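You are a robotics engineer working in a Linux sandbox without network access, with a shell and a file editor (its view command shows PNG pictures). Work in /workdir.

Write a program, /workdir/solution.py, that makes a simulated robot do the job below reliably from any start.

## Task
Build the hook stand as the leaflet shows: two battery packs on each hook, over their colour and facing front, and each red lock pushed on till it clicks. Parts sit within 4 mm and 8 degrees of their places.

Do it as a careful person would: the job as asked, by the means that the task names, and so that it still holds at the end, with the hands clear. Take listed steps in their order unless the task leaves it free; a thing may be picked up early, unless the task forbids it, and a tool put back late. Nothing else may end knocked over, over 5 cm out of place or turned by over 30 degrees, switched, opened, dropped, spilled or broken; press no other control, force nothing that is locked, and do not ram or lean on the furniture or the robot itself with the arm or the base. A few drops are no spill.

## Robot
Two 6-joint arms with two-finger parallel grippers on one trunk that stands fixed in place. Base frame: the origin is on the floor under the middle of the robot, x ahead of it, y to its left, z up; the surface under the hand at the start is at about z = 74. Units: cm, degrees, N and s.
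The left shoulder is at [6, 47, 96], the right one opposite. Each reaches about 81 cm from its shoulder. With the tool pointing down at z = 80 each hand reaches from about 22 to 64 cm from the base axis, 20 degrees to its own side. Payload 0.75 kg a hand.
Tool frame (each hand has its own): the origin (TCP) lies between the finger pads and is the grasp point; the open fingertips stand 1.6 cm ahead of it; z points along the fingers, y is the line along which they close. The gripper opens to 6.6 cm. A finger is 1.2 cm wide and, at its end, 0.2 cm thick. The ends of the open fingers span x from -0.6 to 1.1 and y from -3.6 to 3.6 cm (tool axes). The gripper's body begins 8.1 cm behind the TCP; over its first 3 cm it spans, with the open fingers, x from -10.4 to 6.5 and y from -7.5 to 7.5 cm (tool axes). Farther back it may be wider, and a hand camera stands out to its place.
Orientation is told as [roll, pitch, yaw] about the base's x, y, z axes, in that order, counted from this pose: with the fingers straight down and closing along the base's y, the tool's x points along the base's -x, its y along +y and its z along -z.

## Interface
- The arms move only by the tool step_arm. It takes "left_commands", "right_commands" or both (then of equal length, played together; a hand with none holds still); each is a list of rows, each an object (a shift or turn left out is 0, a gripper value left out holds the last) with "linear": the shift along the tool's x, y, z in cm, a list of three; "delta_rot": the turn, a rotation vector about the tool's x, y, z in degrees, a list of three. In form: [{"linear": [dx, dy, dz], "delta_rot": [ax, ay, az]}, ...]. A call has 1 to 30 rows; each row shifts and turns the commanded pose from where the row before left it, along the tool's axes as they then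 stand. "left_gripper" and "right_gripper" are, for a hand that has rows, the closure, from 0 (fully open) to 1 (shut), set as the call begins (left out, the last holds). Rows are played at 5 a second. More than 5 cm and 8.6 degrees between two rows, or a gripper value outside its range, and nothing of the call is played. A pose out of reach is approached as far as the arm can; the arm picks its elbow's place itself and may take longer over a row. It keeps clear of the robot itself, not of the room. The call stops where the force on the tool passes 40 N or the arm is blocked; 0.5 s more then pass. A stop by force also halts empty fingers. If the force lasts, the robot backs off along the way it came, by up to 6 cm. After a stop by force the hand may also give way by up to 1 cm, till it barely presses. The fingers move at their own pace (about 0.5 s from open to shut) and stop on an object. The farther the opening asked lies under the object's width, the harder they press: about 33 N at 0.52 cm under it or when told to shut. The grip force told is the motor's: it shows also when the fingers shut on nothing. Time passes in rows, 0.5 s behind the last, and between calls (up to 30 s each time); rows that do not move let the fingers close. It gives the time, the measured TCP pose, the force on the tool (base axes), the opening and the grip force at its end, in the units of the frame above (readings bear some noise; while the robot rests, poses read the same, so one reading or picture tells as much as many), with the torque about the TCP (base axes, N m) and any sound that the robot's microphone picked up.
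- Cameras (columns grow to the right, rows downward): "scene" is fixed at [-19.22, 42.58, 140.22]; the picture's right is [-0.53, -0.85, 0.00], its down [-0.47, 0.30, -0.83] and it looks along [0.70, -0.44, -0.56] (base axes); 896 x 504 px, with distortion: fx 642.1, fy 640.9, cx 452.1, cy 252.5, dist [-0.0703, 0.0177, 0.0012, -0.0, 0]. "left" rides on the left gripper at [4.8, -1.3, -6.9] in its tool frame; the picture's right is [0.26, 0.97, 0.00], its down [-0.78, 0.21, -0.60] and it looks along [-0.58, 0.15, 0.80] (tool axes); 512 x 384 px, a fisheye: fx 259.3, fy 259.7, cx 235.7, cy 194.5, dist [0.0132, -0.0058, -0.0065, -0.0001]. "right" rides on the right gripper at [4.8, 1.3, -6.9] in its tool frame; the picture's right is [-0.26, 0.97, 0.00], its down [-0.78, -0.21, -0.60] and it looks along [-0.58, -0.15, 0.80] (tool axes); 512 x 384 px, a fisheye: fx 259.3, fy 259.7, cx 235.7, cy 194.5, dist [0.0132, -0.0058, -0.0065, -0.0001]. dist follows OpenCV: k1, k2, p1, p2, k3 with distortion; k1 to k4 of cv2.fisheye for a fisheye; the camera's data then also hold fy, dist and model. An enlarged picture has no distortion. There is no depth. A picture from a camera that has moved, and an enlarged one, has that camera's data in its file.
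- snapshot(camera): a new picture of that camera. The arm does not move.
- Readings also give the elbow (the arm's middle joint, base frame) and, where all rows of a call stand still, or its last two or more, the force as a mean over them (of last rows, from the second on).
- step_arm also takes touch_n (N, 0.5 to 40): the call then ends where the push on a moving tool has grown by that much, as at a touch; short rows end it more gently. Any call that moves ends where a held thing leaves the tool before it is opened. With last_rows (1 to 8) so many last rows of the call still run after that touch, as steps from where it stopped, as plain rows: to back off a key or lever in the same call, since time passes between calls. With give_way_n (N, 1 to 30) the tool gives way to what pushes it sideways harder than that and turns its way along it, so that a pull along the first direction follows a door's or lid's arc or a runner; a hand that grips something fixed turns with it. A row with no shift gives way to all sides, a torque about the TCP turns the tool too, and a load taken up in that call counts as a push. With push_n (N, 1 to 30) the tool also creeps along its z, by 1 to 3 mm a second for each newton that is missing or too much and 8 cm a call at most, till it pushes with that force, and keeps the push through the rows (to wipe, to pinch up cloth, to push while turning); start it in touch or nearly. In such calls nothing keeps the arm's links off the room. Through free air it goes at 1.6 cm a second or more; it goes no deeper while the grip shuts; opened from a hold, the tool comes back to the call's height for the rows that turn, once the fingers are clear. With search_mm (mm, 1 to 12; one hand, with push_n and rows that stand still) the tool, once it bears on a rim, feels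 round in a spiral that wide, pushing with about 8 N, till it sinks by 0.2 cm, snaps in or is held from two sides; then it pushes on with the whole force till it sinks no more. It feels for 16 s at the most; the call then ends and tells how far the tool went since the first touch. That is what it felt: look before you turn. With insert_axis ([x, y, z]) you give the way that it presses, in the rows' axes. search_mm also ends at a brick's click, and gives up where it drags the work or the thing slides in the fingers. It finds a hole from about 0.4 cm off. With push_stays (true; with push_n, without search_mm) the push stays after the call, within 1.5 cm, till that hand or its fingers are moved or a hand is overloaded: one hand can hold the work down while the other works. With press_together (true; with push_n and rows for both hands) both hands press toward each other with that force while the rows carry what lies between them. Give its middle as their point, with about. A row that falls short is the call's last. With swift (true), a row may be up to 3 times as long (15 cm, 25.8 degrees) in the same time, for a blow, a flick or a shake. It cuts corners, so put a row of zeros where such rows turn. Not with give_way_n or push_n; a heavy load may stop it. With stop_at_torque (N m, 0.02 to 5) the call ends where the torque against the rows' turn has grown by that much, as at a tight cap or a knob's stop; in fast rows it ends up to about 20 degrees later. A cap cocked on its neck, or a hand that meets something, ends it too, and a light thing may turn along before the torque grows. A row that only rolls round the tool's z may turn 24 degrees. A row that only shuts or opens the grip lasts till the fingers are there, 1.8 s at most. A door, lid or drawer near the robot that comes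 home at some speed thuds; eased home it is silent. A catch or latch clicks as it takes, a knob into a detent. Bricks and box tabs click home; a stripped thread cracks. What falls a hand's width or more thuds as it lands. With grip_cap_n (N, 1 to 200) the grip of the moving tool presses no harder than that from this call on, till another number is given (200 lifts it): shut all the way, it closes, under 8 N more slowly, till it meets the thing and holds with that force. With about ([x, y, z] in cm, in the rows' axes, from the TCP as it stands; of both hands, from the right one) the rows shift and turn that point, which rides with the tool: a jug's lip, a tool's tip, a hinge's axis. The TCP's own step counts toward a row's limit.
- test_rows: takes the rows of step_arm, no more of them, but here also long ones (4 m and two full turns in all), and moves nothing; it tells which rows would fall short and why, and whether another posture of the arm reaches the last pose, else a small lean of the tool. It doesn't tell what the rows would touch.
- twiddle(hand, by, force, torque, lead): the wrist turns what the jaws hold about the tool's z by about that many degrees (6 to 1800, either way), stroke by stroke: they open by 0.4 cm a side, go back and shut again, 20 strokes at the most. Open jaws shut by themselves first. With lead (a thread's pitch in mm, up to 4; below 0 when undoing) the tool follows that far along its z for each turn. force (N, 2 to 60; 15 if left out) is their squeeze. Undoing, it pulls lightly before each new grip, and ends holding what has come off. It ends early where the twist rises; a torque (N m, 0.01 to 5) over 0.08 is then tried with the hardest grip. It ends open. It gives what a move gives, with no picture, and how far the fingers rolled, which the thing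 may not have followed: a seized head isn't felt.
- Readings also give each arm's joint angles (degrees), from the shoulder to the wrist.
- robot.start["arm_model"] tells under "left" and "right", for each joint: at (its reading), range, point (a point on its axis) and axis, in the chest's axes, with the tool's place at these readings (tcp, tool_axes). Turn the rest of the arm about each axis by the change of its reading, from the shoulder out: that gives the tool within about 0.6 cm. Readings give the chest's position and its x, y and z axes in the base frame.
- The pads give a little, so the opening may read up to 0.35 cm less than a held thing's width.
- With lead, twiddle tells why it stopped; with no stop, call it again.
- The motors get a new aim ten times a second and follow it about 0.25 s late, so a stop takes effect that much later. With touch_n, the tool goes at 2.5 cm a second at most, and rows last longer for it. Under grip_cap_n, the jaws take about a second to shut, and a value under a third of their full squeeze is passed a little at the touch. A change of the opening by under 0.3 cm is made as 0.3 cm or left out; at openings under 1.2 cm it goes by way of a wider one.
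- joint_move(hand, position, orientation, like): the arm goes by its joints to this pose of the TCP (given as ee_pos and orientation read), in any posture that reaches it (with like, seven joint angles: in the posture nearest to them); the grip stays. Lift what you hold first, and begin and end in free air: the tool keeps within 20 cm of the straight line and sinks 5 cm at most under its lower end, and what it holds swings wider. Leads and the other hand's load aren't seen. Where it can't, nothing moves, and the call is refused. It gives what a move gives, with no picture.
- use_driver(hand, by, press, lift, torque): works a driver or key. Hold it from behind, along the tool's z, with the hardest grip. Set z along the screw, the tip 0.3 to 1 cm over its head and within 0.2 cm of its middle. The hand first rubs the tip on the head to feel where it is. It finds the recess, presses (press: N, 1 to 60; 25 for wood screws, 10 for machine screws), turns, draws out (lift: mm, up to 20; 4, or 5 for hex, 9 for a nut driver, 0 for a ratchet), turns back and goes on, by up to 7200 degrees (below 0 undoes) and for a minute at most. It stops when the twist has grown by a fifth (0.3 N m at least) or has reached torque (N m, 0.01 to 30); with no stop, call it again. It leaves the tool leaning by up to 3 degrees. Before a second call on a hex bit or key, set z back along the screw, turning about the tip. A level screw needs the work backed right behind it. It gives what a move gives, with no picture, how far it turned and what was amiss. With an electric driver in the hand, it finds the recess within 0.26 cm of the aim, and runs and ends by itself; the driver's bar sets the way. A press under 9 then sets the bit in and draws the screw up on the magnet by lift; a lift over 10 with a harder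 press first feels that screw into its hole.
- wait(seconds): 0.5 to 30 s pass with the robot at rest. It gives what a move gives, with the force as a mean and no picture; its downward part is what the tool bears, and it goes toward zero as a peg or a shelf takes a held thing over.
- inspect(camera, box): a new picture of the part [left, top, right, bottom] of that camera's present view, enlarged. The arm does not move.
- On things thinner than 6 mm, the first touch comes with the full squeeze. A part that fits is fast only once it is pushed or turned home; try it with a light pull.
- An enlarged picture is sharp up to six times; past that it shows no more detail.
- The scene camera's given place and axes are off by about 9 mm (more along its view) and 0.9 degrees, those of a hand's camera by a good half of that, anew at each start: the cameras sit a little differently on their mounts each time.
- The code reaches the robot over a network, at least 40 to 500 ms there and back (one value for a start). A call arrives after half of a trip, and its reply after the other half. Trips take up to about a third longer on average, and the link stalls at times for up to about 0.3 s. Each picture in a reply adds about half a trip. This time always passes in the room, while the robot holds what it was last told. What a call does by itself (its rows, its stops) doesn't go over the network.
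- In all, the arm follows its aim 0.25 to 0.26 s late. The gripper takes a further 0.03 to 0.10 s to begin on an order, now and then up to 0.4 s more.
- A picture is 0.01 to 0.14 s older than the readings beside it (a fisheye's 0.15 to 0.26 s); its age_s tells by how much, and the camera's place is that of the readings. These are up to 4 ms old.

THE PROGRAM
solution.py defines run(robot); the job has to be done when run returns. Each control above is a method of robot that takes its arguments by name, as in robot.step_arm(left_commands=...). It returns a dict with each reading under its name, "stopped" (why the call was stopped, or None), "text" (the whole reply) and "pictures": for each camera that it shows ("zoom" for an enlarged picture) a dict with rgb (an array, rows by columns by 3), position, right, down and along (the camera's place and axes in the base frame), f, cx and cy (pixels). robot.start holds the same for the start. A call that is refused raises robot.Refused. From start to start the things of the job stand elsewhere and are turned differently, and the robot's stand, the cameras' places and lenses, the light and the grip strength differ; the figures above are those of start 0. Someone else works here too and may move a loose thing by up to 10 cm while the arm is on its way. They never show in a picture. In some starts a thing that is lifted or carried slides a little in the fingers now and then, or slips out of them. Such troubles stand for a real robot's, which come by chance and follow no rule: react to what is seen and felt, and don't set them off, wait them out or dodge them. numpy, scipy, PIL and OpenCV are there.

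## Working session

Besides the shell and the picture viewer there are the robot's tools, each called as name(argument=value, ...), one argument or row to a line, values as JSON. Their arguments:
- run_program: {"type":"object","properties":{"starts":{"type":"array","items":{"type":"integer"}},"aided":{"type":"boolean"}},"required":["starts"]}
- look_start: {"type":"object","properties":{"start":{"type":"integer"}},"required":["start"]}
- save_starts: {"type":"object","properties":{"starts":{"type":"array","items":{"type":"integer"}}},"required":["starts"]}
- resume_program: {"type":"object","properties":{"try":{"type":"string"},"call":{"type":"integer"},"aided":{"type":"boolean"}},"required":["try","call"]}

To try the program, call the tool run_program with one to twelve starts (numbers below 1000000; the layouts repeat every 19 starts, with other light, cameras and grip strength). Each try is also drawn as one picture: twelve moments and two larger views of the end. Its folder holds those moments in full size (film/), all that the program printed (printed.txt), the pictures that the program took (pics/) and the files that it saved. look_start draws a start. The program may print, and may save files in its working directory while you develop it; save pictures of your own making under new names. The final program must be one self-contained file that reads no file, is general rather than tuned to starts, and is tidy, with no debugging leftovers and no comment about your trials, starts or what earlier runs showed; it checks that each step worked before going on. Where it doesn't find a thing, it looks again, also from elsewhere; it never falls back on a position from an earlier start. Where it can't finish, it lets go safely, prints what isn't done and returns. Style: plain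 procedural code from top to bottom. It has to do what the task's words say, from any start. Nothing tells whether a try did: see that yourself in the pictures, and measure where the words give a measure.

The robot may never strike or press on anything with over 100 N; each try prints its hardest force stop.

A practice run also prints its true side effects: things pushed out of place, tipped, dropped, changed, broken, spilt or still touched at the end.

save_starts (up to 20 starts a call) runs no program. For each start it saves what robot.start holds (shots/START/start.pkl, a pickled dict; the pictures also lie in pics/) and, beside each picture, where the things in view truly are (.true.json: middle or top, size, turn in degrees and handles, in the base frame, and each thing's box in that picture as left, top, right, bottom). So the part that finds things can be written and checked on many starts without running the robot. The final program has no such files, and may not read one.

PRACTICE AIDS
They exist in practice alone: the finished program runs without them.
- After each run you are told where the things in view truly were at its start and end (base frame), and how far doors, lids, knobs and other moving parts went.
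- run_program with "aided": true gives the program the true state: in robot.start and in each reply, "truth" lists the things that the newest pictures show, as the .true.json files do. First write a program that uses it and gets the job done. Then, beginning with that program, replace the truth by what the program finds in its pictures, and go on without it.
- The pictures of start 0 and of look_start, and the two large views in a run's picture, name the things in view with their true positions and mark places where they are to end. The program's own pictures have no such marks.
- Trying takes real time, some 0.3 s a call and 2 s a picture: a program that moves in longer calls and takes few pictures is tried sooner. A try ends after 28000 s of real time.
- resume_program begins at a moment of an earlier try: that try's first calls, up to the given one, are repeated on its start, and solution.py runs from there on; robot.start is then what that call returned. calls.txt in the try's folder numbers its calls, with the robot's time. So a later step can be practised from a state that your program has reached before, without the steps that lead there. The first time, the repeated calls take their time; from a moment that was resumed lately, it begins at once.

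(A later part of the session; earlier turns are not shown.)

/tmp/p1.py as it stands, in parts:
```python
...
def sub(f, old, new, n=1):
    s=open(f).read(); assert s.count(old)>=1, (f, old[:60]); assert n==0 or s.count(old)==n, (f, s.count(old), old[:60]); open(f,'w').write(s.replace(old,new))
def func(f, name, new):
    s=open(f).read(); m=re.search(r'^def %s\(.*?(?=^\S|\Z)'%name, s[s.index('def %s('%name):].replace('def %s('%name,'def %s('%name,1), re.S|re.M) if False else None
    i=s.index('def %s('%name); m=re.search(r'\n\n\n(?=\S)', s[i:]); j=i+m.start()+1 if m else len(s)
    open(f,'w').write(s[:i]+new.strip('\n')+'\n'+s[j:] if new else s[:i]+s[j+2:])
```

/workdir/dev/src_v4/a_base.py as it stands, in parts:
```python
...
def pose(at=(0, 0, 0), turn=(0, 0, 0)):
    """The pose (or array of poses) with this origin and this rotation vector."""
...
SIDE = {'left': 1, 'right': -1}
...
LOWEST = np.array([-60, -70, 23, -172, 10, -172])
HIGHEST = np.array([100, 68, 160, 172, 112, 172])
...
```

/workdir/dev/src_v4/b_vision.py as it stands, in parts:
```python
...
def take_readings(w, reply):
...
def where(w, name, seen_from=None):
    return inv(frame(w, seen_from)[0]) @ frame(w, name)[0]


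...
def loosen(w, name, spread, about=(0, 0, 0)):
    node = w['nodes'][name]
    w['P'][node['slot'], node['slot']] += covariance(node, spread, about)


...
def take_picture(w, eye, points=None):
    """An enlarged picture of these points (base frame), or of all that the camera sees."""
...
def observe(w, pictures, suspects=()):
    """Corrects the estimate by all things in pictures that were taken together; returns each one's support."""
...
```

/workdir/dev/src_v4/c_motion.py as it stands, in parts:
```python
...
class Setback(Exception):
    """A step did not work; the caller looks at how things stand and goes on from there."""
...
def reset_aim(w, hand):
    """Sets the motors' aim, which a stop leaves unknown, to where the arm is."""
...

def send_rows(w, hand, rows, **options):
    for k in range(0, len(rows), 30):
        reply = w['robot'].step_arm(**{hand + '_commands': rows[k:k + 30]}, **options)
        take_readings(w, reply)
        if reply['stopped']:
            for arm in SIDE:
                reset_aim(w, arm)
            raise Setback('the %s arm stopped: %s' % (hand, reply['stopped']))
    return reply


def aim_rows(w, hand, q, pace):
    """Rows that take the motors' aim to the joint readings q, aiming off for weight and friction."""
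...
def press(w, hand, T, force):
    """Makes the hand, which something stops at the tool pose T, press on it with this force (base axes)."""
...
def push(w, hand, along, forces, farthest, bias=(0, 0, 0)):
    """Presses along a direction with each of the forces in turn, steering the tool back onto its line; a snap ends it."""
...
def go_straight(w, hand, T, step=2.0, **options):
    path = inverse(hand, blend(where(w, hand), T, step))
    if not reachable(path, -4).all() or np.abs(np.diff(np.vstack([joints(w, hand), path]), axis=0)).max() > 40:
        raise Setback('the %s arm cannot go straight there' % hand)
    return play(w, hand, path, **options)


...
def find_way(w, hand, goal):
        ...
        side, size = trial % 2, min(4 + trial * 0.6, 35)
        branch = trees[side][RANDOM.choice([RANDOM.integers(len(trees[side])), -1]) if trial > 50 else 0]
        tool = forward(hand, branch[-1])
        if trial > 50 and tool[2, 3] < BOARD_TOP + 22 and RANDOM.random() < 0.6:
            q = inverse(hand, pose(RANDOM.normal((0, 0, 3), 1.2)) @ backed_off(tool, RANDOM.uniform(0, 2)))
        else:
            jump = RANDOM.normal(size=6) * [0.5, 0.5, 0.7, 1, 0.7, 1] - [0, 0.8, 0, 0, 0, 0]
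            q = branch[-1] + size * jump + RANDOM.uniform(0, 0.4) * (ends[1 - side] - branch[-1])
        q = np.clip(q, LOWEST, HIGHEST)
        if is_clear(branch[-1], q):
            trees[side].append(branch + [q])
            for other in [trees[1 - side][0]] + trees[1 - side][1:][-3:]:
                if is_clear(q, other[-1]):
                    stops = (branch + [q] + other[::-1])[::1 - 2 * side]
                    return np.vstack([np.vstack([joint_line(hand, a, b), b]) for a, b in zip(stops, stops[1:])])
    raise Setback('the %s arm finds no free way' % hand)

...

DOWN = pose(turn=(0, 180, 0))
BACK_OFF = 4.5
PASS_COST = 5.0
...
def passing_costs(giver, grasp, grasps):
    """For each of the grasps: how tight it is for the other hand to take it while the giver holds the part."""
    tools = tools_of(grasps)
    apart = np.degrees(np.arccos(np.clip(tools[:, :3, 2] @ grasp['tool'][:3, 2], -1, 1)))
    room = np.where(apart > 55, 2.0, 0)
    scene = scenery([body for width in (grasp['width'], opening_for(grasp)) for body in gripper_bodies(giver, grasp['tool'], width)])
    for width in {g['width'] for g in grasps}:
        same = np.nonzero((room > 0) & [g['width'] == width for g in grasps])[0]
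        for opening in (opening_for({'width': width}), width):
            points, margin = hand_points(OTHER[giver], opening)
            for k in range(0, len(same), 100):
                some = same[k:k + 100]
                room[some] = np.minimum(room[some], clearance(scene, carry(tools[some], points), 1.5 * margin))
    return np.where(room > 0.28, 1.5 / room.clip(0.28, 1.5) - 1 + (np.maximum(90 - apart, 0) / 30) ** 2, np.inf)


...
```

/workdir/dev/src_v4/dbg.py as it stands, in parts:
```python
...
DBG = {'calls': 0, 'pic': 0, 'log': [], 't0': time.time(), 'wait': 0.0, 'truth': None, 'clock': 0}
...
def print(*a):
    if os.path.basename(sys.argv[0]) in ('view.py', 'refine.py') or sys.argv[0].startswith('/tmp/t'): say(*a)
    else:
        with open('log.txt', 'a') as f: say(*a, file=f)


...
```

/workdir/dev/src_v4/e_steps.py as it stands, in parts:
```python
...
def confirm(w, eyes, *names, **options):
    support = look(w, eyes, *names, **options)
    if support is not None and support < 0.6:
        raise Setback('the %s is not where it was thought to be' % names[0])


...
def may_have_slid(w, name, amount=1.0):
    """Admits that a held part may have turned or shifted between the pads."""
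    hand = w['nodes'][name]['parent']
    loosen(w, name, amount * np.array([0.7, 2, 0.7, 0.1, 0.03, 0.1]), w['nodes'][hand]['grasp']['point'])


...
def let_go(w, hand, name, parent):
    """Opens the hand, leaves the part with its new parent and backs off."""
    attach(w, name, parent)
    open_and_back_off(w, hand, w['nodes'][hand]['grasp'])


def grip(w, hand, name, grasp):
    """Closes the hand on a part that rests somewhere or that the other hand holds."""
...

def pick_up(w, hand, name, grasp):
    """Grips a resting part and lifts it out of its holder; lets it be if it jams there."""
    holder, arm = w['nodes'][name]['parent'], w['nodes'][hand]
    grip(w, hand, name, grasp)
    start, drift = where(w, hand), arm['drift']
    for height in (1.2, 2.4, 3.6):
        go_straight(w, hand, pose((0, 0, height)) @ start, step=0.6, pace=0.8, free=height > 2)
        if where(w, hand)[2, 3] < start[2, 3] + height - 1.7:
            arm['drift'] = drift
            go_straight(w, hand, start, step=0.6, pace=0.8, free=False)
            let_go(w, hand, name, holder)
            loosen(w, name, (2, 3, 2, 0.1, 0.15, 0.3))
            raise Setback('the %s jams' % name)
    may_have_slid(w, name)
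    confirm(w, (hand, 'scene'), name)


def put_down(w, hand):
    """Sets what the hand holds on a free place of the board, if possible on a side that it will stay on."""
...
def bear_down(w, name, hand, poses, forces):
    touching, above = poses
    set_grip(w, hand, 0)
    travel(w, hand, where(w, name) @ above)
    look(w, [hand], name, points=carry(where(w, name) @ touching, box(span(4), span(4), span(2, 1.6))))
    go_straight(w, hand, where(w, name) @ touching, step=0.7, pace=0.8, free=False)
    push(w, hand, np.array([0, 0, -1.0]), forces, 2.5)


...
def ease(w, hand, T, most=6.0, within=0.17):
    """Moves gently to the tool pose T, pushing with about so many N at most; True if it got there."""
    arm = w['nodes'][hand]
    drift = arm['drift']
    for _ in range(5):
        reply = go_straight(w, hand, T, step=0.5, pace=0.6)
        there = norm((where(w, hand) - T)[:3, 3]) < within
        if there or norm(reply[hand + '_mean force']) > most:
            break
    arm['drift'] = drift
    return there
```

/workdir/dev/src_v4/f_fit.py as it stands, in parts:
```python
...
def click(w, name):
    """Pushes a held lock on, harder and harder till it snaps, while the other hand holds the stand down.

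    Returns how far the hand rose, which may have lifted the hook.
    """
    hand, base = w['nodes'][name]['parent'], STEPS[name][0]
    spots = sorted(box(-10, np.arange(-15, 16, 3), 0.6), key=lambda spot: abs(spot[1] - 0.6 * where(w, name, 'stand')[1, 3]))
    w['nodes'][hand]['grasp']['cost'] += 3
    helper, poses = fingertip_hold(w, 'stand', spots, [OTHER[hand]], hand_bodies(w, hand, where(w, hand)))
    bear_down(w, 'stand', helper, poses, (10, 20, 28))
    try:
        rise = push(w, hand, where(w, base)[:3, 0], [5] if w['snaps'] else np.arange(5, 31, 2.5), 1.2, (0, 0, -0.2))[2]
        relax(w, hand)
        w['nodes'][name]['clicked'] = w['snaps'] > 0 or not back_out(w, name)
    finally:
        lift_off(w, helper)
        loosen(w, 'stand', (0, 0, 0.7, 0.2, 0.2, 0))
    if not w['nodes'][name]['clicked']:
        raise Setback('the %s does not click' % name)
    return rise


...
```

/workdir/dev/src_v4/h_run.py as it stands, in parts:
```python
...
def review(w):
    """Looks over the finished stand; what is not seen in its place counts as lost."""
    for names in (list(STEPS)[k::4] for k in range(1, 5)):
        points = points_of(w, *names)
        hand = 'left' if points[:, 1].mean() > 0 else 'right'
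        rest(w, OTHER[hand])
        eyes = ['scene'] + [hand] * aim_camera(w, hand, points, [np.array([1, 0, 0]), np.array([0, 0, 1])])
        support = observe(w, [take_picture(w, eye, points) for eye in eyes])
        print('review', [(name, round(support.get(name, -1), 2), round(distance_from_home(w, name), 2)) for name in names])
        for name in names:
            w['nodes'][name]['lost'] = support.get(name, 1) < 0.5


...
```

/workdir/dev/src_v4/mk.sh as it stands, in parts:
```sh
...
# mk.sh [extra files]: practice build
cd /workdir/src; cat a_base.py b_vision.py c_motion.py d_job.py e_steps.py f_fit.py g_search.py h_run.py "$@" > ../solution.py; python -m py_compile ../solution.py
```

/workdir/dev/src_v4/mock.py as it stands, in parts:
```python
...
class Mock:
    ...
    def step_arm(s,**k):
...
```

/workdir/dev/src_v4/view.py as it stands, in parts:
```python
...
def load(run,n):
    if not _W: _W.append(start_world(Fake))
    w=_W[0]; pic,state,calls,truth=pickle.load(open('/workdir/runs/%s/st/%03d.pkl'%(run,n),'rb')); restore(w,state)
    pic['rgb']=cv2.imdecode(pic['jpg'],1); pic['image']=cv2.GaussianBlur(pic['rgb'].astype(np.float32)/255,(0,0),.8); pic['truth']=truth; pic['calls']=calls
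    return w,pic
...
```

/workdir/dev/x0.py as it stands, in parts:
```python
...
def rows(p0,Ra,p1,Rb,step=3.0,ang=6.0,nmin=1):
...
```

```bash
cd /workdir; sed -n '/^def edge_matches/,$p' src/b_vision.py | tail -n +14
```

```text
    reach = int(np.clip(reach or search * np.percentile(norm(J @ root, axis=1), 80) + 4, 5, 160))
    distance, merit = edges_near(picture, X, N, contrast, reach + int(2 * np.max(error[:, 0] * scale)))
    alike = ((N @ N.T > 0.9) & (norm(X[:, None] - X, axis=2) < 4)).sum(1)
    return {'J': J, 'distance': distance, 'merit': merit, 'error': error[:, 0] * scale, 'alike': alike,
            'reach': np.full(len(X), reach)}


def fit(views, prior, start=np.zeros(6), search=3.0):
    """Moves a rigid group of bodies onto the edges in some pictures.

    A view is (picture, camera's pose, the group, other bodies); the prior is the covariance of the group's twists
    against each view's camera.  Returns those twists, the information that the edges give on them, the number of
    outline points and the share of them that lie on an edge; or None if too little of the group is in view.
    """
    moves, root = untwist(np.tile(start, (len(views), 1))), np.linalg.cholesky(prior)
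    blocks, unity = np.split(np.eye(len(prior)), len(views)), np.eye(len(prior))
    reaches = [None] * len(views)
    for attempt in range(6):
        rows = [edge_matches(view, move, block @ root, search, reach) for view, move, block, reach in zip(views, moves, blocks, reaches)]
        if not any(rows):
            return None
        J = np.vstack([row['J'] @ block for row, block in zip(rows, blocks) if row])
        distance, merit, error, alike, reach = (np.concatenate([row[key] for row in rows if row])
                                                for key in ('distance', 'merit', 'error', 'alike', 'reach'))
        W, share, sharp = J @ root, np.minimum((3 / alike) ** 0.5, 1), np.maximum(0.8 * error, 1.2)
        so_far = solve(root, twist(moves).ravel())
        x = RANDOM.normal(size=(min(reach.max() ** 2 // 4, 300), len(prior)))
        x *= min(np.median(reach / norm(W, axis=1)) / 4, 1) if attempt else search / 3
        x[0] = 0
        for blur in np.geomspace(np.maximum(reach / 5, 1.25 * sharp), sharp, 4 if reach.max() < 8 else 12):
            miss = distance - (x @ W.T)[..., None]
            match = merit * np.exp(-0.5 * (miss / blur[:, None]) ** 2)
            total = match.sum(2) + 0.15
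            best = np.argsort(((x + so_far) ** 2).sum(1) - np.log(total) @ share)[:max(len(x) // 2, 3)]
            x, miss, match, total = x[best], miss[best], match[best], total[best]
            inlier, off = match.sum(2) / total, (match * miss).sum(2) / total
            weight, pull = inlier * share / (2 * blur ** 2), off * share / (2 * blur ** 2)
            step = solve((W.T * weight[:, None]) @ W + unity, (pull @ W - x - so_far)[..., None])[..., 0]
            x = x + step
        moves = moves @ untwist((root @ x[0]).reshape(-1, 6))
        if reach.max() == 5 and np.abs(W @ x[0]).max() < 2.5:
            break
        reaches = [row and row['reach'][0] / 2.5 or 5 for row in rows]
    found, trust = twist(moves).ravel(), 1 / (3 + alike * error ** 2)
    information = (J.T * inlier[0] * trust) @ J
    pull = information @ (found - root @ step[0]) + (off[0] * trust) @ J
    likely = solve(root, solve(information + inv(prior), pull))
    return {'twist': found.reshape(-1, 6), 'information': information, 'pull': pull, 'surprise': likely @ likely,
            'points': len(J), 'support': inlier[0] @ share / share.sum() / 0.87}


def measure(w, pictures, names, least_support=0.55, suspect=False):
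    """Fits the named things, as one rigid group, to the pictures, and corrects the estimate if they are there.

    A suspect thing that fits badly is also tried as if it had slid or been nudged.
    """
    bodies = all_bodies(w)
    if names[0] in SIDE:
        group = [(names[0], finger_pair(w['nodes'][names[0]]['width']), where(w, names[0]))]
    else:
        group = [body for name in names for body in bodies if body[0] == name]
    others = [body for body in bodies if body[0] not in names]
    views = [(picture, where(w, picture['camera']), group, others) for picture in pictures]
    H = np.vstack([relative(w, names[0], picture['camera'])[1] for picture in pictures])
    radius = np.clip(np.ptp(group[0][1]['points'], axis=0).max() / 2, 1, 25)
    floor = np.diag(np.tile(np.repeat([np.degrees(0.03 / radius), 0.03], 3), len(views)) ** 2) * len(names) ** 0.5
    prior = H @ w['P'] @ H.T + floor
    result = fit(views, prior)
    if suspect and result and result['points'] > 12 and (result['support'] < 0.85 or result['surprise'] > 14):
        slack, slot = mishap(w, names[0]), w['nodes'][names[0]]['slot']
        wide = prior + np.kron(np.ones((len(views), len(views))), slack)
        best, needed = None, max(result['support'] + (0.08 if result['surprise'] < 14 else 0), 0.72)
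        starts = RANDOM.multivariate_normal(np.zeros(6), slack, 12 if needed < 0.86 else 0)
        for start in [result['twist'][0], *starts]:
            moved = fit(views, wide, start, 1.5)
            if moved and moved['support'] > needed and moved['points'] > 0.7 * result['points']:
                best, needed = moved, moved['support'] + 0.02
                if needed > 0.9:
                    break
        if best:
            w['P'][slot, slot] += slack
            result = dict(best, jumped=True)
    if result and result['support'] >= least_support:
        floor = floor + np.diag(np.repeat(0.06 * norm(result['twist'].reshape(-1, 3), axis=1), 3) ** 2)
        soften = inv(np.eye(len(H)) + result['information'] @ floor)
        correct(w, H, soften @ result['information'], soften @ result['pull'])
    return result


def lens_pixels(lens, points):
    """Where points (camera frame) lie in a camera's plain picture."""
    off_axis = norm(points[:, :2], axis=1, keepdims=True)
    angle = np.arctan2(off_axis, points[:, 2:])
    if lens['model'] != 'fisheye':
        angle = np.tan(np.minimum(angle, 1.0))
    return unit(points[:, :2]) * angle * (1 + lens['dist'][0] * angle ** 2) * lens['f'] + [lens['cx'], lens['cy']]


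def take_picture(w, eye, points=None):
    """An enlarged picture of these points (base frame), or of all that the camera sees."""
    camera = eye + ' camera'
    lens = w['nodes'][camera]['lens']
    size = np.array(lens['rgb'].shape[1::-1])
    low, high = (np.zeros(2), size) if eye == 'scene' else (np.array([40, 0]), np.array([430, 330]))
    if points is not None:
        points = carry(inv(where(w, camera)), points)
        at = np.clip(lens_pixels(lens, points), low, high)
        margin = 6 + lens['f'] / norm(points, axis=1).mean()
        middle, half = (at.min(0) + at.max(0)) / 2, max(np.ptp(at, axis=0).max() / 2 + margin, 45)
        low, high = np.maximum(middle - half, low), np.minimum(middle + half, high)
    reply = w['robot'].inspect(camera=eye, box=[int(v) for v in (*low, *high)])
    zoom = reply['pictures']['zoom']
    if 'left_ee_pos' in reply:
        take_readings(w, reply)
    return {'camera': camera, 'f': zoom['f'], 'centre': np.array([zoom['cx'], zoom['cy']]) - 0.25,
            'image': cv2.GaussianBlur(zoom['rgb'].astype(np.float32) / 255, (0, 0), 0.8),
            'spacing': 7 if points is None else 10}


def observe(w, pictures, suspects=()):
    """Corrects the estimate by all things in pictures that were taken together; returns each one's support."""
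    things = [body[0] for body in thing_bodies(w)]
    for picture in pictures:
        T, H = relative(w, 'kit', picture['camera'])
        if np.sqrt(np.trace((H @ w['P'] @ H.T)[3:, 3:])) / norm(T[:3, 3]) * picture['f'] > 6:
            measure(w, [picture], [name for name in things if w['nodes'][name]['parent'] not in SIDE], 0.45)
    support = {}
    for name in sorted(things, key=lambda n: (n not in ('stand', 'kit'), n in suspects)):
        result = measure(w, pictures, [name], suspect=name in suspects or name == 'stand')
        if result:
            support[name] = result['support']
    return support
```

```bash
cd /workdir; cat src/g_search.py
```

```text
# ---------------------------------------------------------------- searching for a thing

PATCHES = box((-20, 1), np.arange(-44, 45, 22), 0)
GROUNDS = [MATERIALS.index(material) for material in ('table', 'board', 'dark')]


def compare_with_ground(picture, camera, scene, material):
    """Two maps of a picture: the depth of the known things, and each pixel's strangeness.

    That is 1 where the pixel shows this material instead of the ground, -1 where it shows the ground, else about 0.
    """
    height, width = picture['image'].shape[:2]
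    grid = box(np.linspace(3, height - 4, height // 7), np.linspace(3, width - 4, width // 7))[:, ::-1]
    depth, hit = cast(scene, camera[:3, 3], np.c_[(grid - picture['centre']) / picture['f'], np.ones(len(grid))] @ camera[:3, :3].T)

    def all_over(cells):
        cells = cv2.erode(cells.reshape(height // 7, -1).astype(np.uint8), np.ones((2, 2)))
        return cv2.resize(cells.astype(np.float32), (width, height)) > 0.9

    expected = np.where(hit < 0, VAGUE, scene['material'][hit])
    colour, strange = tint(cv2.GaussianBlur(picture['image'], (0, 0), 1.0)), np.zeros((height, width), np.float32)
    unsure = all_over(np.isin(expected, [VAGUE, *GROUNDS]) & np.isin(scene['owner'][hit], ('kit', 'stand')))
    least = np.ones((height, width), np.float32)
    for ground in GROUNDS:
        bare = all_over(expected == ground)
        if bare.sum() > 1500:
            some = colour[bare][::5]
            off = norm(some - TINTS[ground], axis=1)
            usual = np.median(some[off <= np.percentile(off, 70)], axis=0)
            change = colour - usual
            change[..., 2] *= np.where(change[..., 2] < 0, 0.3, 1)
            scatter = 0.02 + np.minimum(np.median(np.abs(change[bare][::5]), axis=0), 0.03)
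            differs = ((norm(change / scatter, axis=2) - 2) / 2.5).clip(0, 1)
            agrees = (0.7 + unit(change) @ unit((TINTS[material] - TINTS[ground]) * [1, 1, 0.5])).clip(0, 1)
            value = differs * (1 + agrees) - 1
            strange[bare], least, unsure = value[bare], np.minimum(least, value), unsure & ~bare
    strange[unsure] = 0.5 * least[unsure]
    depth = cv2.resize(np.minimum(depth, 500).reshape(height // 7, -1).astype(np.float32), (width, height))
    return {'depth': depth, 'strange': strange}


def post_cameras(w, name, points, unlike, overview):
    """Brings a free hand to where it sees these points of a thing; returns the cameras to use."""
    eyes = ['scene']
    for hand in sorted(SIDE, key=lambda hand: -SIDE[hand] * points[:, 1].mean()):
        if not held_by(w, hand) and len(eyes) == 1:
            if not held_by(w, OTHER[hand]):
                rest(w, OTHER[hand])
            eyes += [hand] * aim_camera(w, hand, points, unlike, overview=overview)
    return eyes + [hand for hand in SIDE if held_by(w, hand) == name]


def search_views(w, name, points, unlike=()):
    """Views of these points from the scene camera and from a hand: (picture, camera's pose, known bodies) each."""
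    eyes = post_cameras(w, name, points, unlike, w['nodes'][name]['parent'] not in SIDE)
    pictures = [take_picture(w, eye, points) for eye in eyes]
    observe(w, pictures)
    bodies, material = all_bodies(w), w['nodes'][name]['shape']['material'][0]
    cameras = [where(w, picture['camera']) for picture in pictures]
    return [(dict(picture, **compare_with_ground(picture, camera, scenery(bodies), material)), camera, bodies)
            for picture, camera in zip(pictures, cameras)]


def shaken(poses, middle, angle, shift):
    """The poses, each turned and shifted at random about a point of the thing."""
    size = RANDOM.uniform(0.2, 1.5, (len(poses), 1)) * RANDOM.normal(size=(len(poses), 6))
    return poses @ pose(middle) @ untwist(size * np.r_[np.broadcast_to(angle, 3), shift, shift, shift]) @ pose(-middle)


def lying_poses(shape, last, view, count=6000):
    """Poses in which a shape lies on the board, about as it last was or on any side, and covers a strange pixel."""
    picture, camera, _ = view
    rests, areas = resting_turns(shape)
    tumbled = spin('z', RANDOM.uniform(0, 360, count)) @ rests[RANDOM.choice(len(rests), count, p=areas ** 0.5 / (areas ** 0.5).sum())]
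    upright = pose((0, 0, -carry(last, shape['points'])[:, 2].min())) @ last
    turns = np.concatenate([tumbled, spin('z', RANDOM.normal(0, 15, count // 3)) @ upright])
    anchors = carry(turns, RANDOM.choice(shape['points'], len(turns))[:, None])[:, 0]
    weight = picture['strange'].ravel().astype(float).clip(1e-6) ** 3
    at = np.unravel_index(RANDOM.choice(len(weight), len(turns), p=weight / weight.sum()), picture['strange'].shape)
    rays = np.c_[(np.c_[at[1], at[0]] - picture['centre']) / picture['f'], np.ones(len(turns))] @ camera[:3, :3].T
    spots = camera[:3, 3] + rays * ((BOARD_TOP + anchors[:, 2] - camera[2, 3]) / np.minimum(rays[:, 2], -0.05))[:, None]
    return pose(spots - anchors) @ turns


def inner_points(shape, count=80):
    """Points spread through the parts of a shape that have its own colour."""
    low, high = shape['corners'].min(1), shape['corners'].max(1)
    areas = np.sort(high - low)[:, 1:].prod(1) * (shape['material'] != VAGUE)
    solid = RANDOM.choice(len(areas), 2 * count, p=areas / areas.sum())
    points = RANDOM.uniform(low[solid], high[solid])
    return points[(np.einsum('npk,nk->np', shape['planes'][solid, :, :3], points) + shape['planes'][solid, :, 3]).max(1) < 0][:count]


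def strangeness_at(view, image, points):
    """A map's values at sets of points (base frame); zero at those that are hidden or outside the picture."""
    picture, camera, _ = view
    points = carry(inv(camera), points)
    at = project(picture, points)
    seen = ((at > 0) & (at < image.shape[::-1])).all(2) & (points[..., 2] < pixels(picture['depth'], at) + 1.5)
    return pixels(image, at) * seen


def guess_poses(w, name, views, last):
    """Scores and poses, best first, in which the thing would explain the strange pixels of the views."""
    shape = w['nodes'][name]['shape']
    points, middle = inner_points(shape), shape['points'].mean(0)
    radius, area_form = norm(points - middle, axis=1).max(), inv(np.cov(points.T))
    area_form /= np.linalg.eigvalsh(area_form).max()      # gives the square of the share of its area that is seen
    maps = []
    for picture, camera, _ in views:
        small = cv2.resize(picture['strange'].clip(0), None, fx=0.125, fy=0.125, interpolation=cv2.INTER_AREA)
        around = cv2.GaussianBlur(small, (0, 0), 0.125 * min(radius, 5) * picture['f'] / norm((last - camera)[:3, 3]))
        lonely = (1 - 1.3 * cv2.resize(around, picture['strange'].shape[::-1])).clip(0)
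        maps.append(cv2.GaussianBlur(picture['strange'] * np.where(picture['strange'] > 0, lonely, 0.6).astype(np.float32), (0, 0), 1.5))
    poses = [last[None], shaken(np.tile(last, (1500, 1, 1)), middle, 25, 1.5)]
    if w['nodes'][name]['parent'] in SIDE:
        pinch = where(w, w['nodes'][name]['parent']) @ pose((0.35, 0, 1.1))
        slides = pose(RANDOM.normal(size=(4000, 3)) * [0.7, 0, 0.7]) @ spin('y', RANDOM.normal(0, 50, 4000))
        poses.append(pinch @ slides @ inv(pinch) @ last)
    else:
        poses += [lying_poses(shape, last, view) for view in views]
    poses = np.concatenate(poses)
    arms = np.sqrt(np.var(points, axis=0).sum() - np.var(points, axis=0))
    for step in (1.0, 1.0, 0.8, 0.6, 0.5, 0.4, 0.3, 0.2, 0.1):
        score = np.zeros(len(poses))
        for view, image in zip(views, maps):
            covered = np.concatenate([strangeness_at(view, image, carry(some, points)).mean(1) for some in np.array_split(poses, 4)])
            sight = unit((inv(poses) @ view[1])[:, :3, 3])
            score += covered * (((sight @ area_form) * sight).sum(1) + 0.05) ** 0.35
        centres = carry(poses, middle[None])[:, 0]
        score -= 0.5 * (BOARD_TOP - 0.9 - carry(poses, points)[..., 2].min(1)).clip(0)
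        order = np.argsort(-score)
        niche = np.round(np.c_[centres / 3, poses[:, :3, :2].reshape(-1, 6) / 0.7])[order]
        best = order[np.sort(np.unique(niche, axis=0, return_index=True)[1])][:150]
        score, kept = score[best], poses[best]
        angles = step * np.minimum(np.degrees(0.5 / arms), 20)
        poses = np.concatenate([kept, shaken(np.repeat(kept, 20, 0), middle, angles, step * 0.6)])
    return score, kept


def plausibility(w, name, T):
    """Near 1 if a loose thing at this pose rests on something; less if it floats, sinks in or stands on its head."""
    node = w['nodes'][name]
    if node['parent'] in SIDE:
        return 1
    gap = clearance(fixtures(w), carry(T, node['shape']['points'])[None])[0]
    return (0.5 + 0.5 / (1 + (gap / 0.4) ** 2)) * (0.3 if name == 'crossbar' and T[2, 2] < -0.7 else 1)


def fit_anew(w, name, views, starts):
    """Fits the thing to the views from each starting pose; returns the best merit, support and pose."""
    shape, best = w['nodes'][name]['shape'], (0, 0, None)
    spread, inner = np.var(shape['points'], axis=0), inner_points(shape, 300)
    turns = np.minimum(np.degrees(0.4 / np.sqrt(spread.sum() - spread)), 10)
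    slack = covariance({'T': np.eye(4)}, np.r_[turns, 0.4, 0.4, 0.4], shape['points'].mean(0))
    prior = np.kron(np.ones((len(views), len(views))) + 0.02 * np.eye(len(views)), slack)
    for T in starts:
        result = fit([(picture, camera, [(name, shape, T)], bodies) for picture, camera, bodies in views], prior, search=2.0)
        if result:
            T = T @ untwist(result['twist'].mean(0))
            values = np.hstack([strangeness_at(view, view[0]['strange'], carry(T, inner)[None]) for view in views])
            evidence = values.sum() / (np.abs(values).sum() + 10)
            merit = (result['support'] - 0.5) * result['points'] ** 0.5 * (1 + evidence) / 2 * plausibility(w, name, T)
            if merit > best[0] and evidence > -0.1:
                best = merit, result['support'], T, evidence
    return best


def identify(w, name, views, last):
    """The thing's pose in the views, or None if nothing there has its outline."""
    shape = w['nodes'][name]['shape']
    middle = (shape['points'].min(0) + shape['points'].max(0)) / 2
    flips = pose(middle) @ np.concatenate([spin('x', (0, 90, 180, 270)), spin('y', (180,)), spin('z', (90, 180))]) @ pose(-middle)
    found = fit_anew(w, name, views, [last, *guess_poses(w, name, views, last)[1][:10]])
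    if found[1] < 0.5:
        return None
    merit, support, T, strange = max(found, fit_anew(w, name, views, found[2] @ flips), key=lambda entry: entry[0])
    print('   identify', name, '%.1f %.2f' % found[:2], '%.1f %.2f ev %.2f' % (merit, support, strange), twist(inv(where(w, 'kit')) @ T))
    if support < 0.72 or merit < 2:
        return None
    alike = 0.15 * T[:3, 0] @ last[:3, 0]
    if 'pack' in name:
        print('   votes %.2f alike %.2f' % (front_votes(name, T, views), alike))
    if 'pack' in name and front_votes(name, T, views) + alike < 0 or 'lock' in name and alike < 0:
        return T @ spin('z', 180)
    return T


def children_of(w, name):
    return [child for child in STEPS if w['nodes'][child]['parent'] == name and not is_lost(w, child)]


def still_mounted(w, name):
    """Whether a close look, from one of two sides, shows a mounted part or what hangs on it where it was."""
    w['nodes'][name]['lost'] = False
    children = children_of(w, name)
    points, unlike = points_of(w, name, *children), [np.array([0, 0, 1])]
    for _ in range(2):
        loosen(w, name, MOUNTING[kind_of(w, name)][4])
        eyes = post_cameras(w, name, points, unlike, False)
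        support = observe(w, [take_picture(w, eye, points) for eye in eyes], [name])
        unlike.append(view_of(w, eyes[-1], points))
        print('   still mounted?', name, {n: round(support.get(n, -1), 2) for n in [name] + children}, '%.2f' % distance_from_home(w, name))
        if is_engaged(w, name) and max(support.get(name, 0) + 0.1, np.median([support.get(child, 0) for child in children] or 0)) > 0.8:
            return True
    return False


def note_found(w, name, T, pictures):
    """Enters a thing that has been found in the estimate, with what it rests on; a fallen hook has shed its load."""
    node = w['nodes'][name]
    parent = node['parent'] if node['parent'] in SIDE else 'kit'
    if parent == 'kit' and ('pack' in name or T[:3, 0] @ where(w, name)[:3, 0] < 0.8):
        node['either way round'] = True
    put(w, name, parent, inv(where(w, parent)) @ T, (2, 2, 2, 0.15, 0.15, 0.15))
    node['lost'] = False
    measure(w, pictures, [name])
    if parent == 'kit' and name in STEPS and not is_lost(w, STEPS[name][0]) and is_engaged(w, name):
        attach(w, name, STEPS[name][0])
    elif 'hook' in name:
        for child in children_of(w, name):
            attach(w, child, 'kit')
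            w['nodes'][child]['lost'] = True


def search(w, name):
    """Finds a thing anew, patch by patch outward from where it last was, and on a second round from other sides."""
    node = w['nodes'][name]
    if name in STEPS and node['parent'] == STEPS[name][0] and still_mounted(w, name):
        return
    node['lost'], last, held = True, where(w, name), node['parent'] in SIDE
    corners = box(span(13), span(13), (0, 4))
    places = carry(where(w, 'kit'), PATCHES)
    places = [last[:3, 3] * [1, 1, 0] + [0, 0, BOARD_TOP], *places[np.argsort(norm(places - last[:3, 3], axis=1))]]
    patches = [points_of(w, name)] if held else [np.vstack([corners + places[0], points_of(w, name)])] + [corners + p for p in places[1:]]
    seen_from = [[] for _ in patches]
    for k in list(range(len(patches))) * 2:
        views = search_views(w, name, patches[k], seen_from[k])
        seen_from[k].append(unit(patches[k].mean(0) - views[-1][1][:3, 3]))
        score, poses = guess_poses(w, name, views, last)
        candidates = [last] if k == 0 and fit_anew(w, name, views, [last])[1] > 0.65 else []
        for T in poses[score > 0.22]:
            if len(candidates) < 2 and all(norm((T - other)[:3, 3]) > 10 for other in candidates):
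                candidates.append(T)
        print('   patch', k, len(views), '%.2f' % score[0], twist(inv(where(w, 'kit')) @ poses[0]), len(candidates), stamp())
        for T in candidates:
            around = carry(T, node['shape']['points'])
            closer = search_views(w, name, np.vstack([around + 2, around - 2]), seen_from[k][-1:])
            T = identify(w, name, closer + views[1:], T if norm((T - last)[:3, 3]) > 3 else last)
            if T is not None:
                note_found(w, name, T, [view[0] for view in closer])
                return
    if held:
        put_down(w, node['parent'])
    raise Setback('the %s is nowhere to be seen' % name)
```

```bash
cd /workdir; cat > /tmp/t36.py <<'E'
import pickle,glob,sys,re,numpy as np
for run in sys.argv[1:]:
    log=open('runs/%s/log.txt'%run).read()
    marks=[(int(p),t) for t,p in re.findall(r'== (.*?) \[c\d+ p(\d+)',log)]
    fs=sorted(glob.glob('runs/%s/st/*.pkl'%run)); hist={}
    for p,tag in marks+[(len(fs),'end')]:
        if tag.startswith('setback'): continue
        truth=pickle.load(open(fs[min(p,len(fs))-1],'rb'))[3]
        hooks=sorted([t['centre'] for t in truth if 'hook' in t['name'] and t['centre'][2]>90],key=lambda c:-c[1])
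        if len(hooks)<4: continue
        for k,h in enumerate(hooks):
            xs=sorted([round(t['centre'][0]-h[0],1) for t in truth if 'pack' in t['name'] and abs(t['centre'][1]-h[1])<1 and abs(t['centre'][2]-86.4)<.5],reverse=True)
            H=hist.setdefault(k,[])
            if xs and (not H or len(xs)!=len(H[-1][1]) or np.abs(np.array(xs)-H[-1][1]).max()>0.11): H.append((tag,xs))
    print(run)
    for k,H in hist.items(): print('  ',k+1,'; '.join('%s %s'%(t.replace(' pack ',''),x) for t,x in H))
E
python /tmp/t36.py 024_start8 024_start3 024_start1 024_start9; grep -E "^(placed|final|==)" runs/024_start3/log.txt | grep -B3 "== green" | cut -c1-80
```

```text
024_start8
   1 teal1 [1.0]; teal2 [1.0, -1.3]
   2 orange1 [1.0]; orange2 [1.0, -1.4]
   3 purple1 [1.1]; purple2 [1.0, -1.4]
   4 green1 [1.0]; green2 [1.0, -1.4]; lock 4 [0.8, -1.7]
024_start3
   1 teal1 [1.1]; teal2 [1.1, -1.2]
   2 orange1 [1.1]; orange2 [1.1, -1.1]; lock 4 [1.0, -1.3]
   3 purple1 [1.1]; purple2 [1.0, -1.3]; lock 3 [0.9, -1.5]
   4 green1 [1.2]; green2 [1.2, -1.3]
024_start1
   1 teal1 [1.2]; orange1 [1.0]; teal2 [1.0, -1.4]
   2 orange1 [1.1]; orange2 [1.1, -1.4]
   3 purple1 [1.1]; purple2 [1.0, -1.5]
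   4 green1 [1.2]; green2 [1.1, -1.2]
024_start9
   1 teal1 [1.0]; teal2 [1.0, -1.3]
   2 orange1 [1.1]; orange2 [1.0, -1.3]
   3 purple1 [1.1]; purple2 [1.1, -1.4]
   4 green1 [1.1]; green2 [1.1, -1.3]
== purple pack 1 [c530 p271 746s cpu122]
placed [ 0.09  0.   -0.14  0.13  0.01  0.04]
final [-0.02 -0.   -0.23  0.15  0.    0.05] 0.94
== green pack 1 [c602 p308 861s cpu143]
--
== purple pack 2 [c770 p401 1117s cpu186]
placed [-0.29  0.17  0.1   0.02  0.06  0.07]
final [-0.09  0.11 -0.11  0.04 -0.01  0.01] 0.92
== green pack 2 [c840 p438 1215s cpu205]
```

```bash
cd /workdir; cat /tmp/p1.py; cat > /tmp/e1.py <<'E'
exec(open('/tmp/p1.py').read())
func('c_motion.py','send_rows','''def send_rows(w, hand, rows, **options):
    """Plays the rows; if the arm stops or falls short, its aim is unknown and is set anew."""
    for k in range(0, len(rows), 30):
        reply = w['robot'].step_arm(**{hand + '_commands': rows[k:k + 30]}, **options)
        take_readings(w, reply)
        trouble = reply['stopped'] or next((key for key in reply if 'out of reach' in key), None)
        if trouble:
            for arm in SIDE:
                reset_aim(w, arm)
            raise Setback('the %s arm stopped: %s' % (hand, trouble))
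    return reply
''')
func('c_motion.py','push','''def push(w, hand, start, along, forces, farthest, bias=(0, 0, 0)):
    """Presses with each of the forces in turn along a line from the tool pose start, steering the tool back onto it.

    It ends at a snap or so far along the line, and returns the tool's shift.
    """
    moved, steer, snaps = (where(w, hand) - start)[:3, 3], np.array(bias, float), w['snaps']
    for force in forces:
        press(w, hand, pose(moved @ along * along + steer) @ start, force * along)
        moved = (where(w, hand) - start)[:3, 3]
        print('   push', hand[0], force, np.array(DBG['last'].get(hand + '_mean force', 0)), moved, steer)
        steer = np.clip(steer - moved + moved @ along * along, -0.8, 0.8)
        if moved @ along > farthest or w['snaps'] > snaps:
            break
    return moved
''')
sub('c_motion.py',"q = np.clip(q, LOWEST, HIGHEST)","q = np.clip(q, LOWEST + [5, 5, 17, 8, 10, 8], HIGHEST - [5, 4, 5, 8, 5, 8])")
sub('c_motion.py',"    return np.where(room > 0.28, 1.5 / room.clip(0.28, 1.5) - 1 + (np.maximum(90 - apart, 0) / 30) ** 2, np.inf)",
"    tight = 1.5 / room.clip(0.28, 1.5) - 1 + 25 * (0.28 - room).clip(0)\n    return np.where(room > 0.12, tight + (np.maximum(90 - apart, 0) / 30) ** 2, np.inf)")
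sub('c_motion.py',"DOWN = pose(turn=(0, 180, 0))","DOWN = pose(turn=(0, 180, 0))\nUP = np.array([0, 0, 1.0])")
func('e_steps.py','pick_up','''def pick_up(w, hand, name, grasp):
    """Grips a resting part and lifts it out of its holder, with a firmer pull if it binds; lets it be if it jams."""
    holder, arm = w['nodes'][name]['parent'], w['nodes'][hand]
    grip(w, hand, name, grasp)
    start, drift = where(w, hand), arm['drift']
    for height in (1.2, 2.4, 3.6):
        if (where(w, hand) - start)[2, 3] < height or height > 3:
            go_straight(w, hand, pose(height * UP) @ start, step=0.6, pace=0.8, free=height > 2)
        if (where(w, hand) - start)[2, 3] < height - 0.9:
            arm['drift'] = drift
            if push(w, hand, start, UP, (6, 8, 10, 12, 12, 14), height + 0.6)[2] < height:
                go_straight(w, hand, start, step=0.6, pace=0.8, free=False)
                let_go(w, hand, name, holder)
                loosen(w, name, (2, 3, 2, 0.1, 0.15, 0.3))
                raise Setback('the %s jams' % name)
    may_have_slid(w, name)
    confirm(w, (hand, 'scene'), name)
''')
sub('e_steps.py',"push(w, hand, np.array([0, 0, -1.0]), forces, 2.5)","push(w, hand, where(w, hand), -UP, forces, 2.5)")
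sub('f_fit.py',"rise = push(w, hand, where(w, base)[:3, 0], [5] if w['snaps'] else np.arange(5, 31, 2.5), 1.2, (0, 0, -0.2))[2]",
"forces = [5] if w['snaps'] else np.arange(5, 31, 2.5)\n        rise = push(w, hand, where(w, hand), where(w, base)[:3, 0], forces, 1.2, -0.2 * UP)[2]")
sub('e_steps.py',"norm(reply[hand + '_mean force']) > most","norm(reply.get(hand + '_mean force', reply[hand + '_contact_force'])) > most")
sub('b_vision.py',"result['points'] > 12 and (result['support']","result['points'] > 9 + 3 * radius and (result['support']")
sub('g_search.py',"alike = 0.15 * T[:3, 0] @ last[:3, 0]","alike = 0.15 * T[:3, 0] @ where(w, name)[:3, 0]")
sub('h_run.py',"        support = observe(w, [take_picture(w, eye, points) for eye in eyes])\n",
"        loosen(w, names[0], (0, 0, 0, 0, 0, 0.2))\n        for pack in names[1:3]:\n            loosen(w, pack, (0, 0, 0, 0.15, 0, 0))\n        support = observe(w, [take_picture(w, eye, points) for eye in eyes])\n")
E
cd src; python /tmp/e1.py; grep -n "push(" *.py | grep -v "^x_"; cat mock.py; grep -n "no free way" -B6 ../runs/mock_start14/log.txt | cut -c1-200
```

```text
import re
def sub(f, old, new, n=1):
    s=open(f).read(); assert s.count(old)>=1, (f, old[:60]); assert n==0 or s.count(old)==n, (f, s.count(old), old[:60]); open(f,'w').write(s.replace(old,new))
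def func(f, name, new):
    s=open(f).read(); m=re.search(r'^def %s\(.*?(?=^\S|\Z)'%name, s[s.index('def %s('%name):].replace('def %s('%name,'def %s('%name,1), re.S|re.M) if False else None
    i=s.index('def %s('%name); m=re.search(r'\n\n\n(?=\S)', s[i:]); j=i+m.start()+1 if m else len(s)
    open(f,'w').write(s[:i]+new.strip('\n')+'\n'+s[j:] if new else s[:i]+s[j+2:])
c_motion.py:89:def push(w, hand, start, along, forces, farthest, bias=(0, 0, 0)):
e_steps.py:139:            if push(w, hand, start, UP, (6, 8, 10, 12, 12, 14), height + 0.6)[2] < height:
e_steps.py:202:    push(w, hand, where(w, hand), -UP, forces, 2.5)
f_fit.py:201:        rise = push(w, hand, where(w, hand), where(w, base)[:3, 0], forces, 1.2, -0.2 * UP)[2]
"""mock.py LAYOUT [events]: smoke test of solution.py on a kinematic mock (run in a scratch dir). events: drop:NAME nudge:NAME slide:NAME gone:NAME"""
import sys, os, pickle, shutil, numpy as np, cv2
L=int(sys.argv[1]); EV=[e.replace('_',' ').split(':') for e in sys.argv[2:]]
d='/workdir/runs/mock_start%d'%L; shutil.rmtree(d,ignore_errors=True); os.makedirs(d); os.chdir(d)
G={'__name__':'sol'}; exec(compile(open('/workdir/solution.py').read(),'/workdir/solution.py','exec'),G); globals().update({k:v for k,v in G.items() if k not in('__name__','print','sys')})
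XY={0:(35.8,-5),1:(35.8,10),2:(40.8,0),3:(40.8,-5),4:(35.8,0),5:(40.8,5),6:(35.8,0),7:(35.8,5),8:(40.8,-10),9:(30.8,0),10:(40.8,10),11:(30.8,-5),12:(30.8,-5),13:(40.8,-5),14:(30.8,-10),15:(30.8,5),16:(40.8,0),17:(30.8,0),18:(45.8,5)}
BAR={1:(35.8,4.4,0),3:(38.7,-15.8,3),4:(31.7,-14.9,7),6:(31.7,-12.1,-9),7:(33.3,-.2,-4),10:(37.6,2.3,5),18:(41.6,-3.5,-7),9:(61.3,-9.4,1),8:(33.5,-18.5,-11),13:(33.4,3.1,-10)}
rng=np.random.default_rng(L); COL=np.array(list(COLOURS.values()),np.float32)
class Mock:
    class Refused(Exception): pass
    def __init__(s):
        s.start=pickle.load(open('/workdir/shots/%d/start.pkl'%L,'rb')); s.w=w=start_world(s); N=w['nodes']; x,y=XY[L]; N['kit']['T']=pose((x+20,y,74.8)); s.heard=''
        if L in BAR:
            bx,by,a=BAR[L]; T=pose((bx,by,74.0 if L==9 else 74.8),(0,0,a))
            if L in(8,13): T=pose((bx,by,74.8),(0,0,a))@pose(turn=(0,90,0))@pose((0,0,-1.55))
            N['crossbar']['T']=inv(N['kit']['T'])@T
        s.aim={h:N[h]['tool'] for h in SIDE}
    def reply(s,stopped=None):
        r={'stopped':stopped,'text':'','heard':s.heard}; s.heard=''
        for h in SIDE:
            a=s.w['nodes'][h]; T=a['tool']; r.update({h+'_ee_pos':T[:3,3].tolist(),h+'_orientation':Rotation.from_matrix(T[:3,:3]@TOOL_DOWN).as_euler('xyz',degrees=True).tolist(),h+'_gripper_width':a['width'],h+'_joint angles':np.insert(a['q'],2,0),h+'_mean force':[0,0,0],h+'_contact_force':[0,0,0]})
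        return r
    def move(s,h,T):
        s.aim[h]=T; q=inverse(h,T); a=s.w['nodes'][h]; q=q+SAG*gravity_torque(h,q); e=q-a['q']; band=DEAD_BAND+.07*np.abs(gravity_torque(h,q)); a['q']=a['q']+np.sign(e)*np.maximum(np.abs(e)-band,0); a['tool']=forward(h,a['q'])
    def joint_move(s,hand,position,orientation,like):
        s.move(hand,tool_reading({hand+'_ee_pos':position,hand+'_orientation':orientation},hand)); return s.reply()
    def set(s,n,parent,T): s.w['nodes'][n].update(T=inv(where(s.w,parent))@T,parent=parent)
    def fall(s,n,keep=False):
        w=s.w; T=where(w,n); sh=w['nodes'][n]['shape']; R,A=resting_turns(sh); sc=scenery(thing_bodies(w,[n]))
        for k in range(500):
            p=where(w,n,'kit')[:3,3]*[1,1,0]+np.r_[rng.normal(size=2)*(2+k/20),0]; p[0]=max(p[0],-21)
            O=pose((0,0,-carry(T,sh['points'])[:,2].min()))@pose(-T[:3,3]*[1,1,0])@T if keep else spin('z',rng.uniform(0,360))@R[rng.choice(len(A),p=A/A.sum())]
            for z in (0,.6):
                C=where(w,'kit')@pose(p+[0,0,z])@O; c=clearance(sc,carry(pose((0,0,.1))@C,sh['points'])[None])[0]
                if 0.05<c<.15: s.set(n,'kit',C); return
    def event(s,kind,n):
        if [kind,n] in EV: EV.remove([kind,n]); print('EVENT',kind,n); return True
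    def step_arm(s,**k):
        h='left' if 'left_commands' in k else 'right'; w=s.w; a=w['nodes'][h]; rows=k[h+'_commands']; assert 0<len(rows)<=30; load=held_by(w,h)
        if h+'_gripper' in k:
            op=6.6*(1-k[h+'_gripper']); a['width']=op
            if load and op>0.1:
                base,goal=STEPS[load]; s.set(load,base,where(w,load))
                if distance_from_home(w,load)<.5: w['nodes'][load]['T']=goal
                else: s.fall(load,True)
            elif op<.1:
                T=where(w,h)
                for n in list(STEPS)[::-1]:
                    sc=scenery([b for b in thing_bodies(w) if b[0]==n]); P=box((0,.35,.7),0,np.linspace(.4,1.55,12)); t=[]
                    for sg in(1,-1):
                        eye=carry(T,np.array([(.35,sg*300,1.)]))[0]; t.append(np.min(cast(sc,eye,(carry(T,P)-eye)/300)[0]))
                    if np.isfinite(t[0]) and max(abs(300-t[0]),abs(300-t[1]))<3.4:
                        a['width']=600-t[0]-t[1]-.05; s.set(n,h,T@pose((0,-(t[1]-t[0])/2,0))@inv(T)@where(w,n)); break
        for i,r in enumerate(rows):
            lin,rot=r.get('linear',(0,0,0)),r.get('delta_rot',(0,0,0)); assert norm(lin)<=5 and norm(rot)<=8.6
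            s.move(h,s.aim[h]@pose(lin,rot)); load=held_by(w,h)
            if load and i==5 and norm(lin)>1.5:
                if s.event('slide',load): w['nodes'][load]['T']=pose((.35,0,1),(0,35,0))@pose((-.35,0,-1))@w['nodes'][load]['T']
                if s.event('drop',load): s.fall(load); a['width']=0; return s.reply('the held thing left the tool')
                if s.event('gone',load): s.set(load,'kit',pose((0,0,0))); a['width']=0; return s.reply('the held thing left the tool')
            if i==3 and not load:
                for kind,n in list(EV):
                    if kind=='nudge' and norm((where(w,n)-where(w,h))[:3,3])<(22 if n=='stand' else 12) and (n!='stand' or w['nodes']['hook 1']['parent']=='crossbar') and s.event(kind,n):
                        if n=='stand': w['nodes'][n]['T']=pose((-5,2,0),(0,0,8))@w['nodes'][n]['T']
                        else: s.fall(n,True)
        if any(r for r in rows):
            pts=carry(where(w,h),hand_points(h,a['width'])[0]); c=clearance(scenery(thing_bodies(w,[load])),pts[None])[0]
            if c<-.3: print('TOUCH',h,round(c,2),G.get('DBG',{}).get('calls'))
        return s.reply()
    def inspect(s,camera,box):
        lens=s.start['pictures'][camera]; assert box[2]>box[0] and box[3]>box[1],box
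        B=np.array([(box[0],(box[1]+box[3])/2),(box[2],(box[1]+box[3])/2),((box[0]+box[2])/2,box[1]),((box[0]+box[2])/2,box[3])]); n=(B-[lens['cx'],lens['cy']])/lens['f']
        if camera!='scene': r=norm(n,axis=1,keepdims=True)+1e-9; n=n/r*np.tan(r.clip(0,1.13))
        W,H=(896,506) if camera=='scene' else (512,512); f=min(W/np.ptp(n[:,0]),H/np.ptp(n[:,1])); c=np.array([W,H])/2-f*(n.min(0)+n.max(0))/2
        cam=where(s.w,camera+' camera'); Z=np.full((H,W),np.inf,np.float32); im=np.full((H,W,3),.35,np.float32); u=((np.arange(W)-c[0])/f).astype(np.float32); v=((np.arange(H)-c[1])/f).astype(np.float32)
        for name,sh,T in all_bodies(s.w):
            M=inv(cam)@T; PL=(sh['planes']@inv(M)).astype(np.float32)
            for k,C in enumerate(carry(M,sh['corners'])):
                if C[:,2].max()<.5: continue
                lo,hi=np.zeros(2,int),np.array([W,H])
                if C[:,2].min()>.3: p=C[:,:2]/C[:,2:]*f+c; lo,hi=np.clip(p.min(0),0,hi).astype(int),np.clip(p.max(0)+2,0,hi).astype(int)
                if (hi<=lo).any(): continue
                sl=np.s_[lo[1]:hi[1],lo[0]:hi[0]]; en=np.zeros(Z[sl].shape,np.float32); lv=en+1e9; shade=en.copy()
                for p in np.unique(PL[k],axis=0):
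                    sp=p[0]*u[None,lo[0]:hi[0]]+p[1]*v[lo[1]:hi[1],None]+p[2]+1e-9; t=-p[3]/sp; m=(sp<0)&(t>en); en[m]=t[m]; shade[m]=.8+.2*(cam[:3,:3]@p[:3])@(-.4,.3,.85); lv=np.where(sp>0,np.minimum(lv,t),lv)
                m=(en>0)&(en<lv)&(en<Z[sl]); Z[sl][m]=en[m]; col=COL[sh['material'][k]]
                if name in SIDE: col=COL[MATERIALS.index('black')]
                if 'pack' in name: col=COL[sh['material'][0]]*(1 if k<4 else .6)+(0 if k<4 else .12)
                im[sl][m]=shade[m][:,None]*col
                if 'pack' in name and k==0:
                    X=carry(inv(M),np.stack(np.broadcast_arrays(u[None,lo[0]:hi[0]]*en,v[lo[1]:hi[1],None]*en,en),-1)); im[sl][m&(X[...,0]>.12)&(abs(X[...,1])<2.3)&(abs(X[...,2]-2.2)<.6)]=.7
        im=cv2.GaussianBlur(im,(0,0),.7)+rng.normal(0,.005,im.shape)
        r=s.reply(); r['pictures']={'zoom':{'rgb':(im.clip(0,1)*255).astype(np.uint8),'f':f,'cx':c[0]+.25,'cy':c[1]+.25}}; return r
m=Mock()
def press(w,hand,T,force):
    if force[0]>15: w['snaps']+=1
    return G['play'](w,hand,inverse(hand,T)[None],free=False)
G['press']=press
G['run'](m)
print('truly off:',[n for n in STEPS if m.w['nodes'][n]['parent']!=STEPS[n][0]][:3],'unused',EV)
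200-   push r 10.0 [0 0 0] [-0.01 -0.    0.  ] [-0.    0.   -0.01]
201-   push r 12.5 [0 0 0] [-0.01 -0.    0.  ] [-0.    0.01 -0.01]
202-   push r 15.0 [0 0 0] [-0.01 -0.    0.  ] [-0.    0.01 -0.01]
203-   push r 17.5 [0 0 0] [-0.01 -0.    0.  ] [-0.    0.01 -0.01]
204-final [ 0.13  0.49 -0.14  0.03  0.02  0.09] 0.75
205-== lock 4 [c1163 p587 295s cpu219]
206:SETBACK the left arm finds no free way [c1164 p587 298s cpu221] [0.0, 5.1]
```

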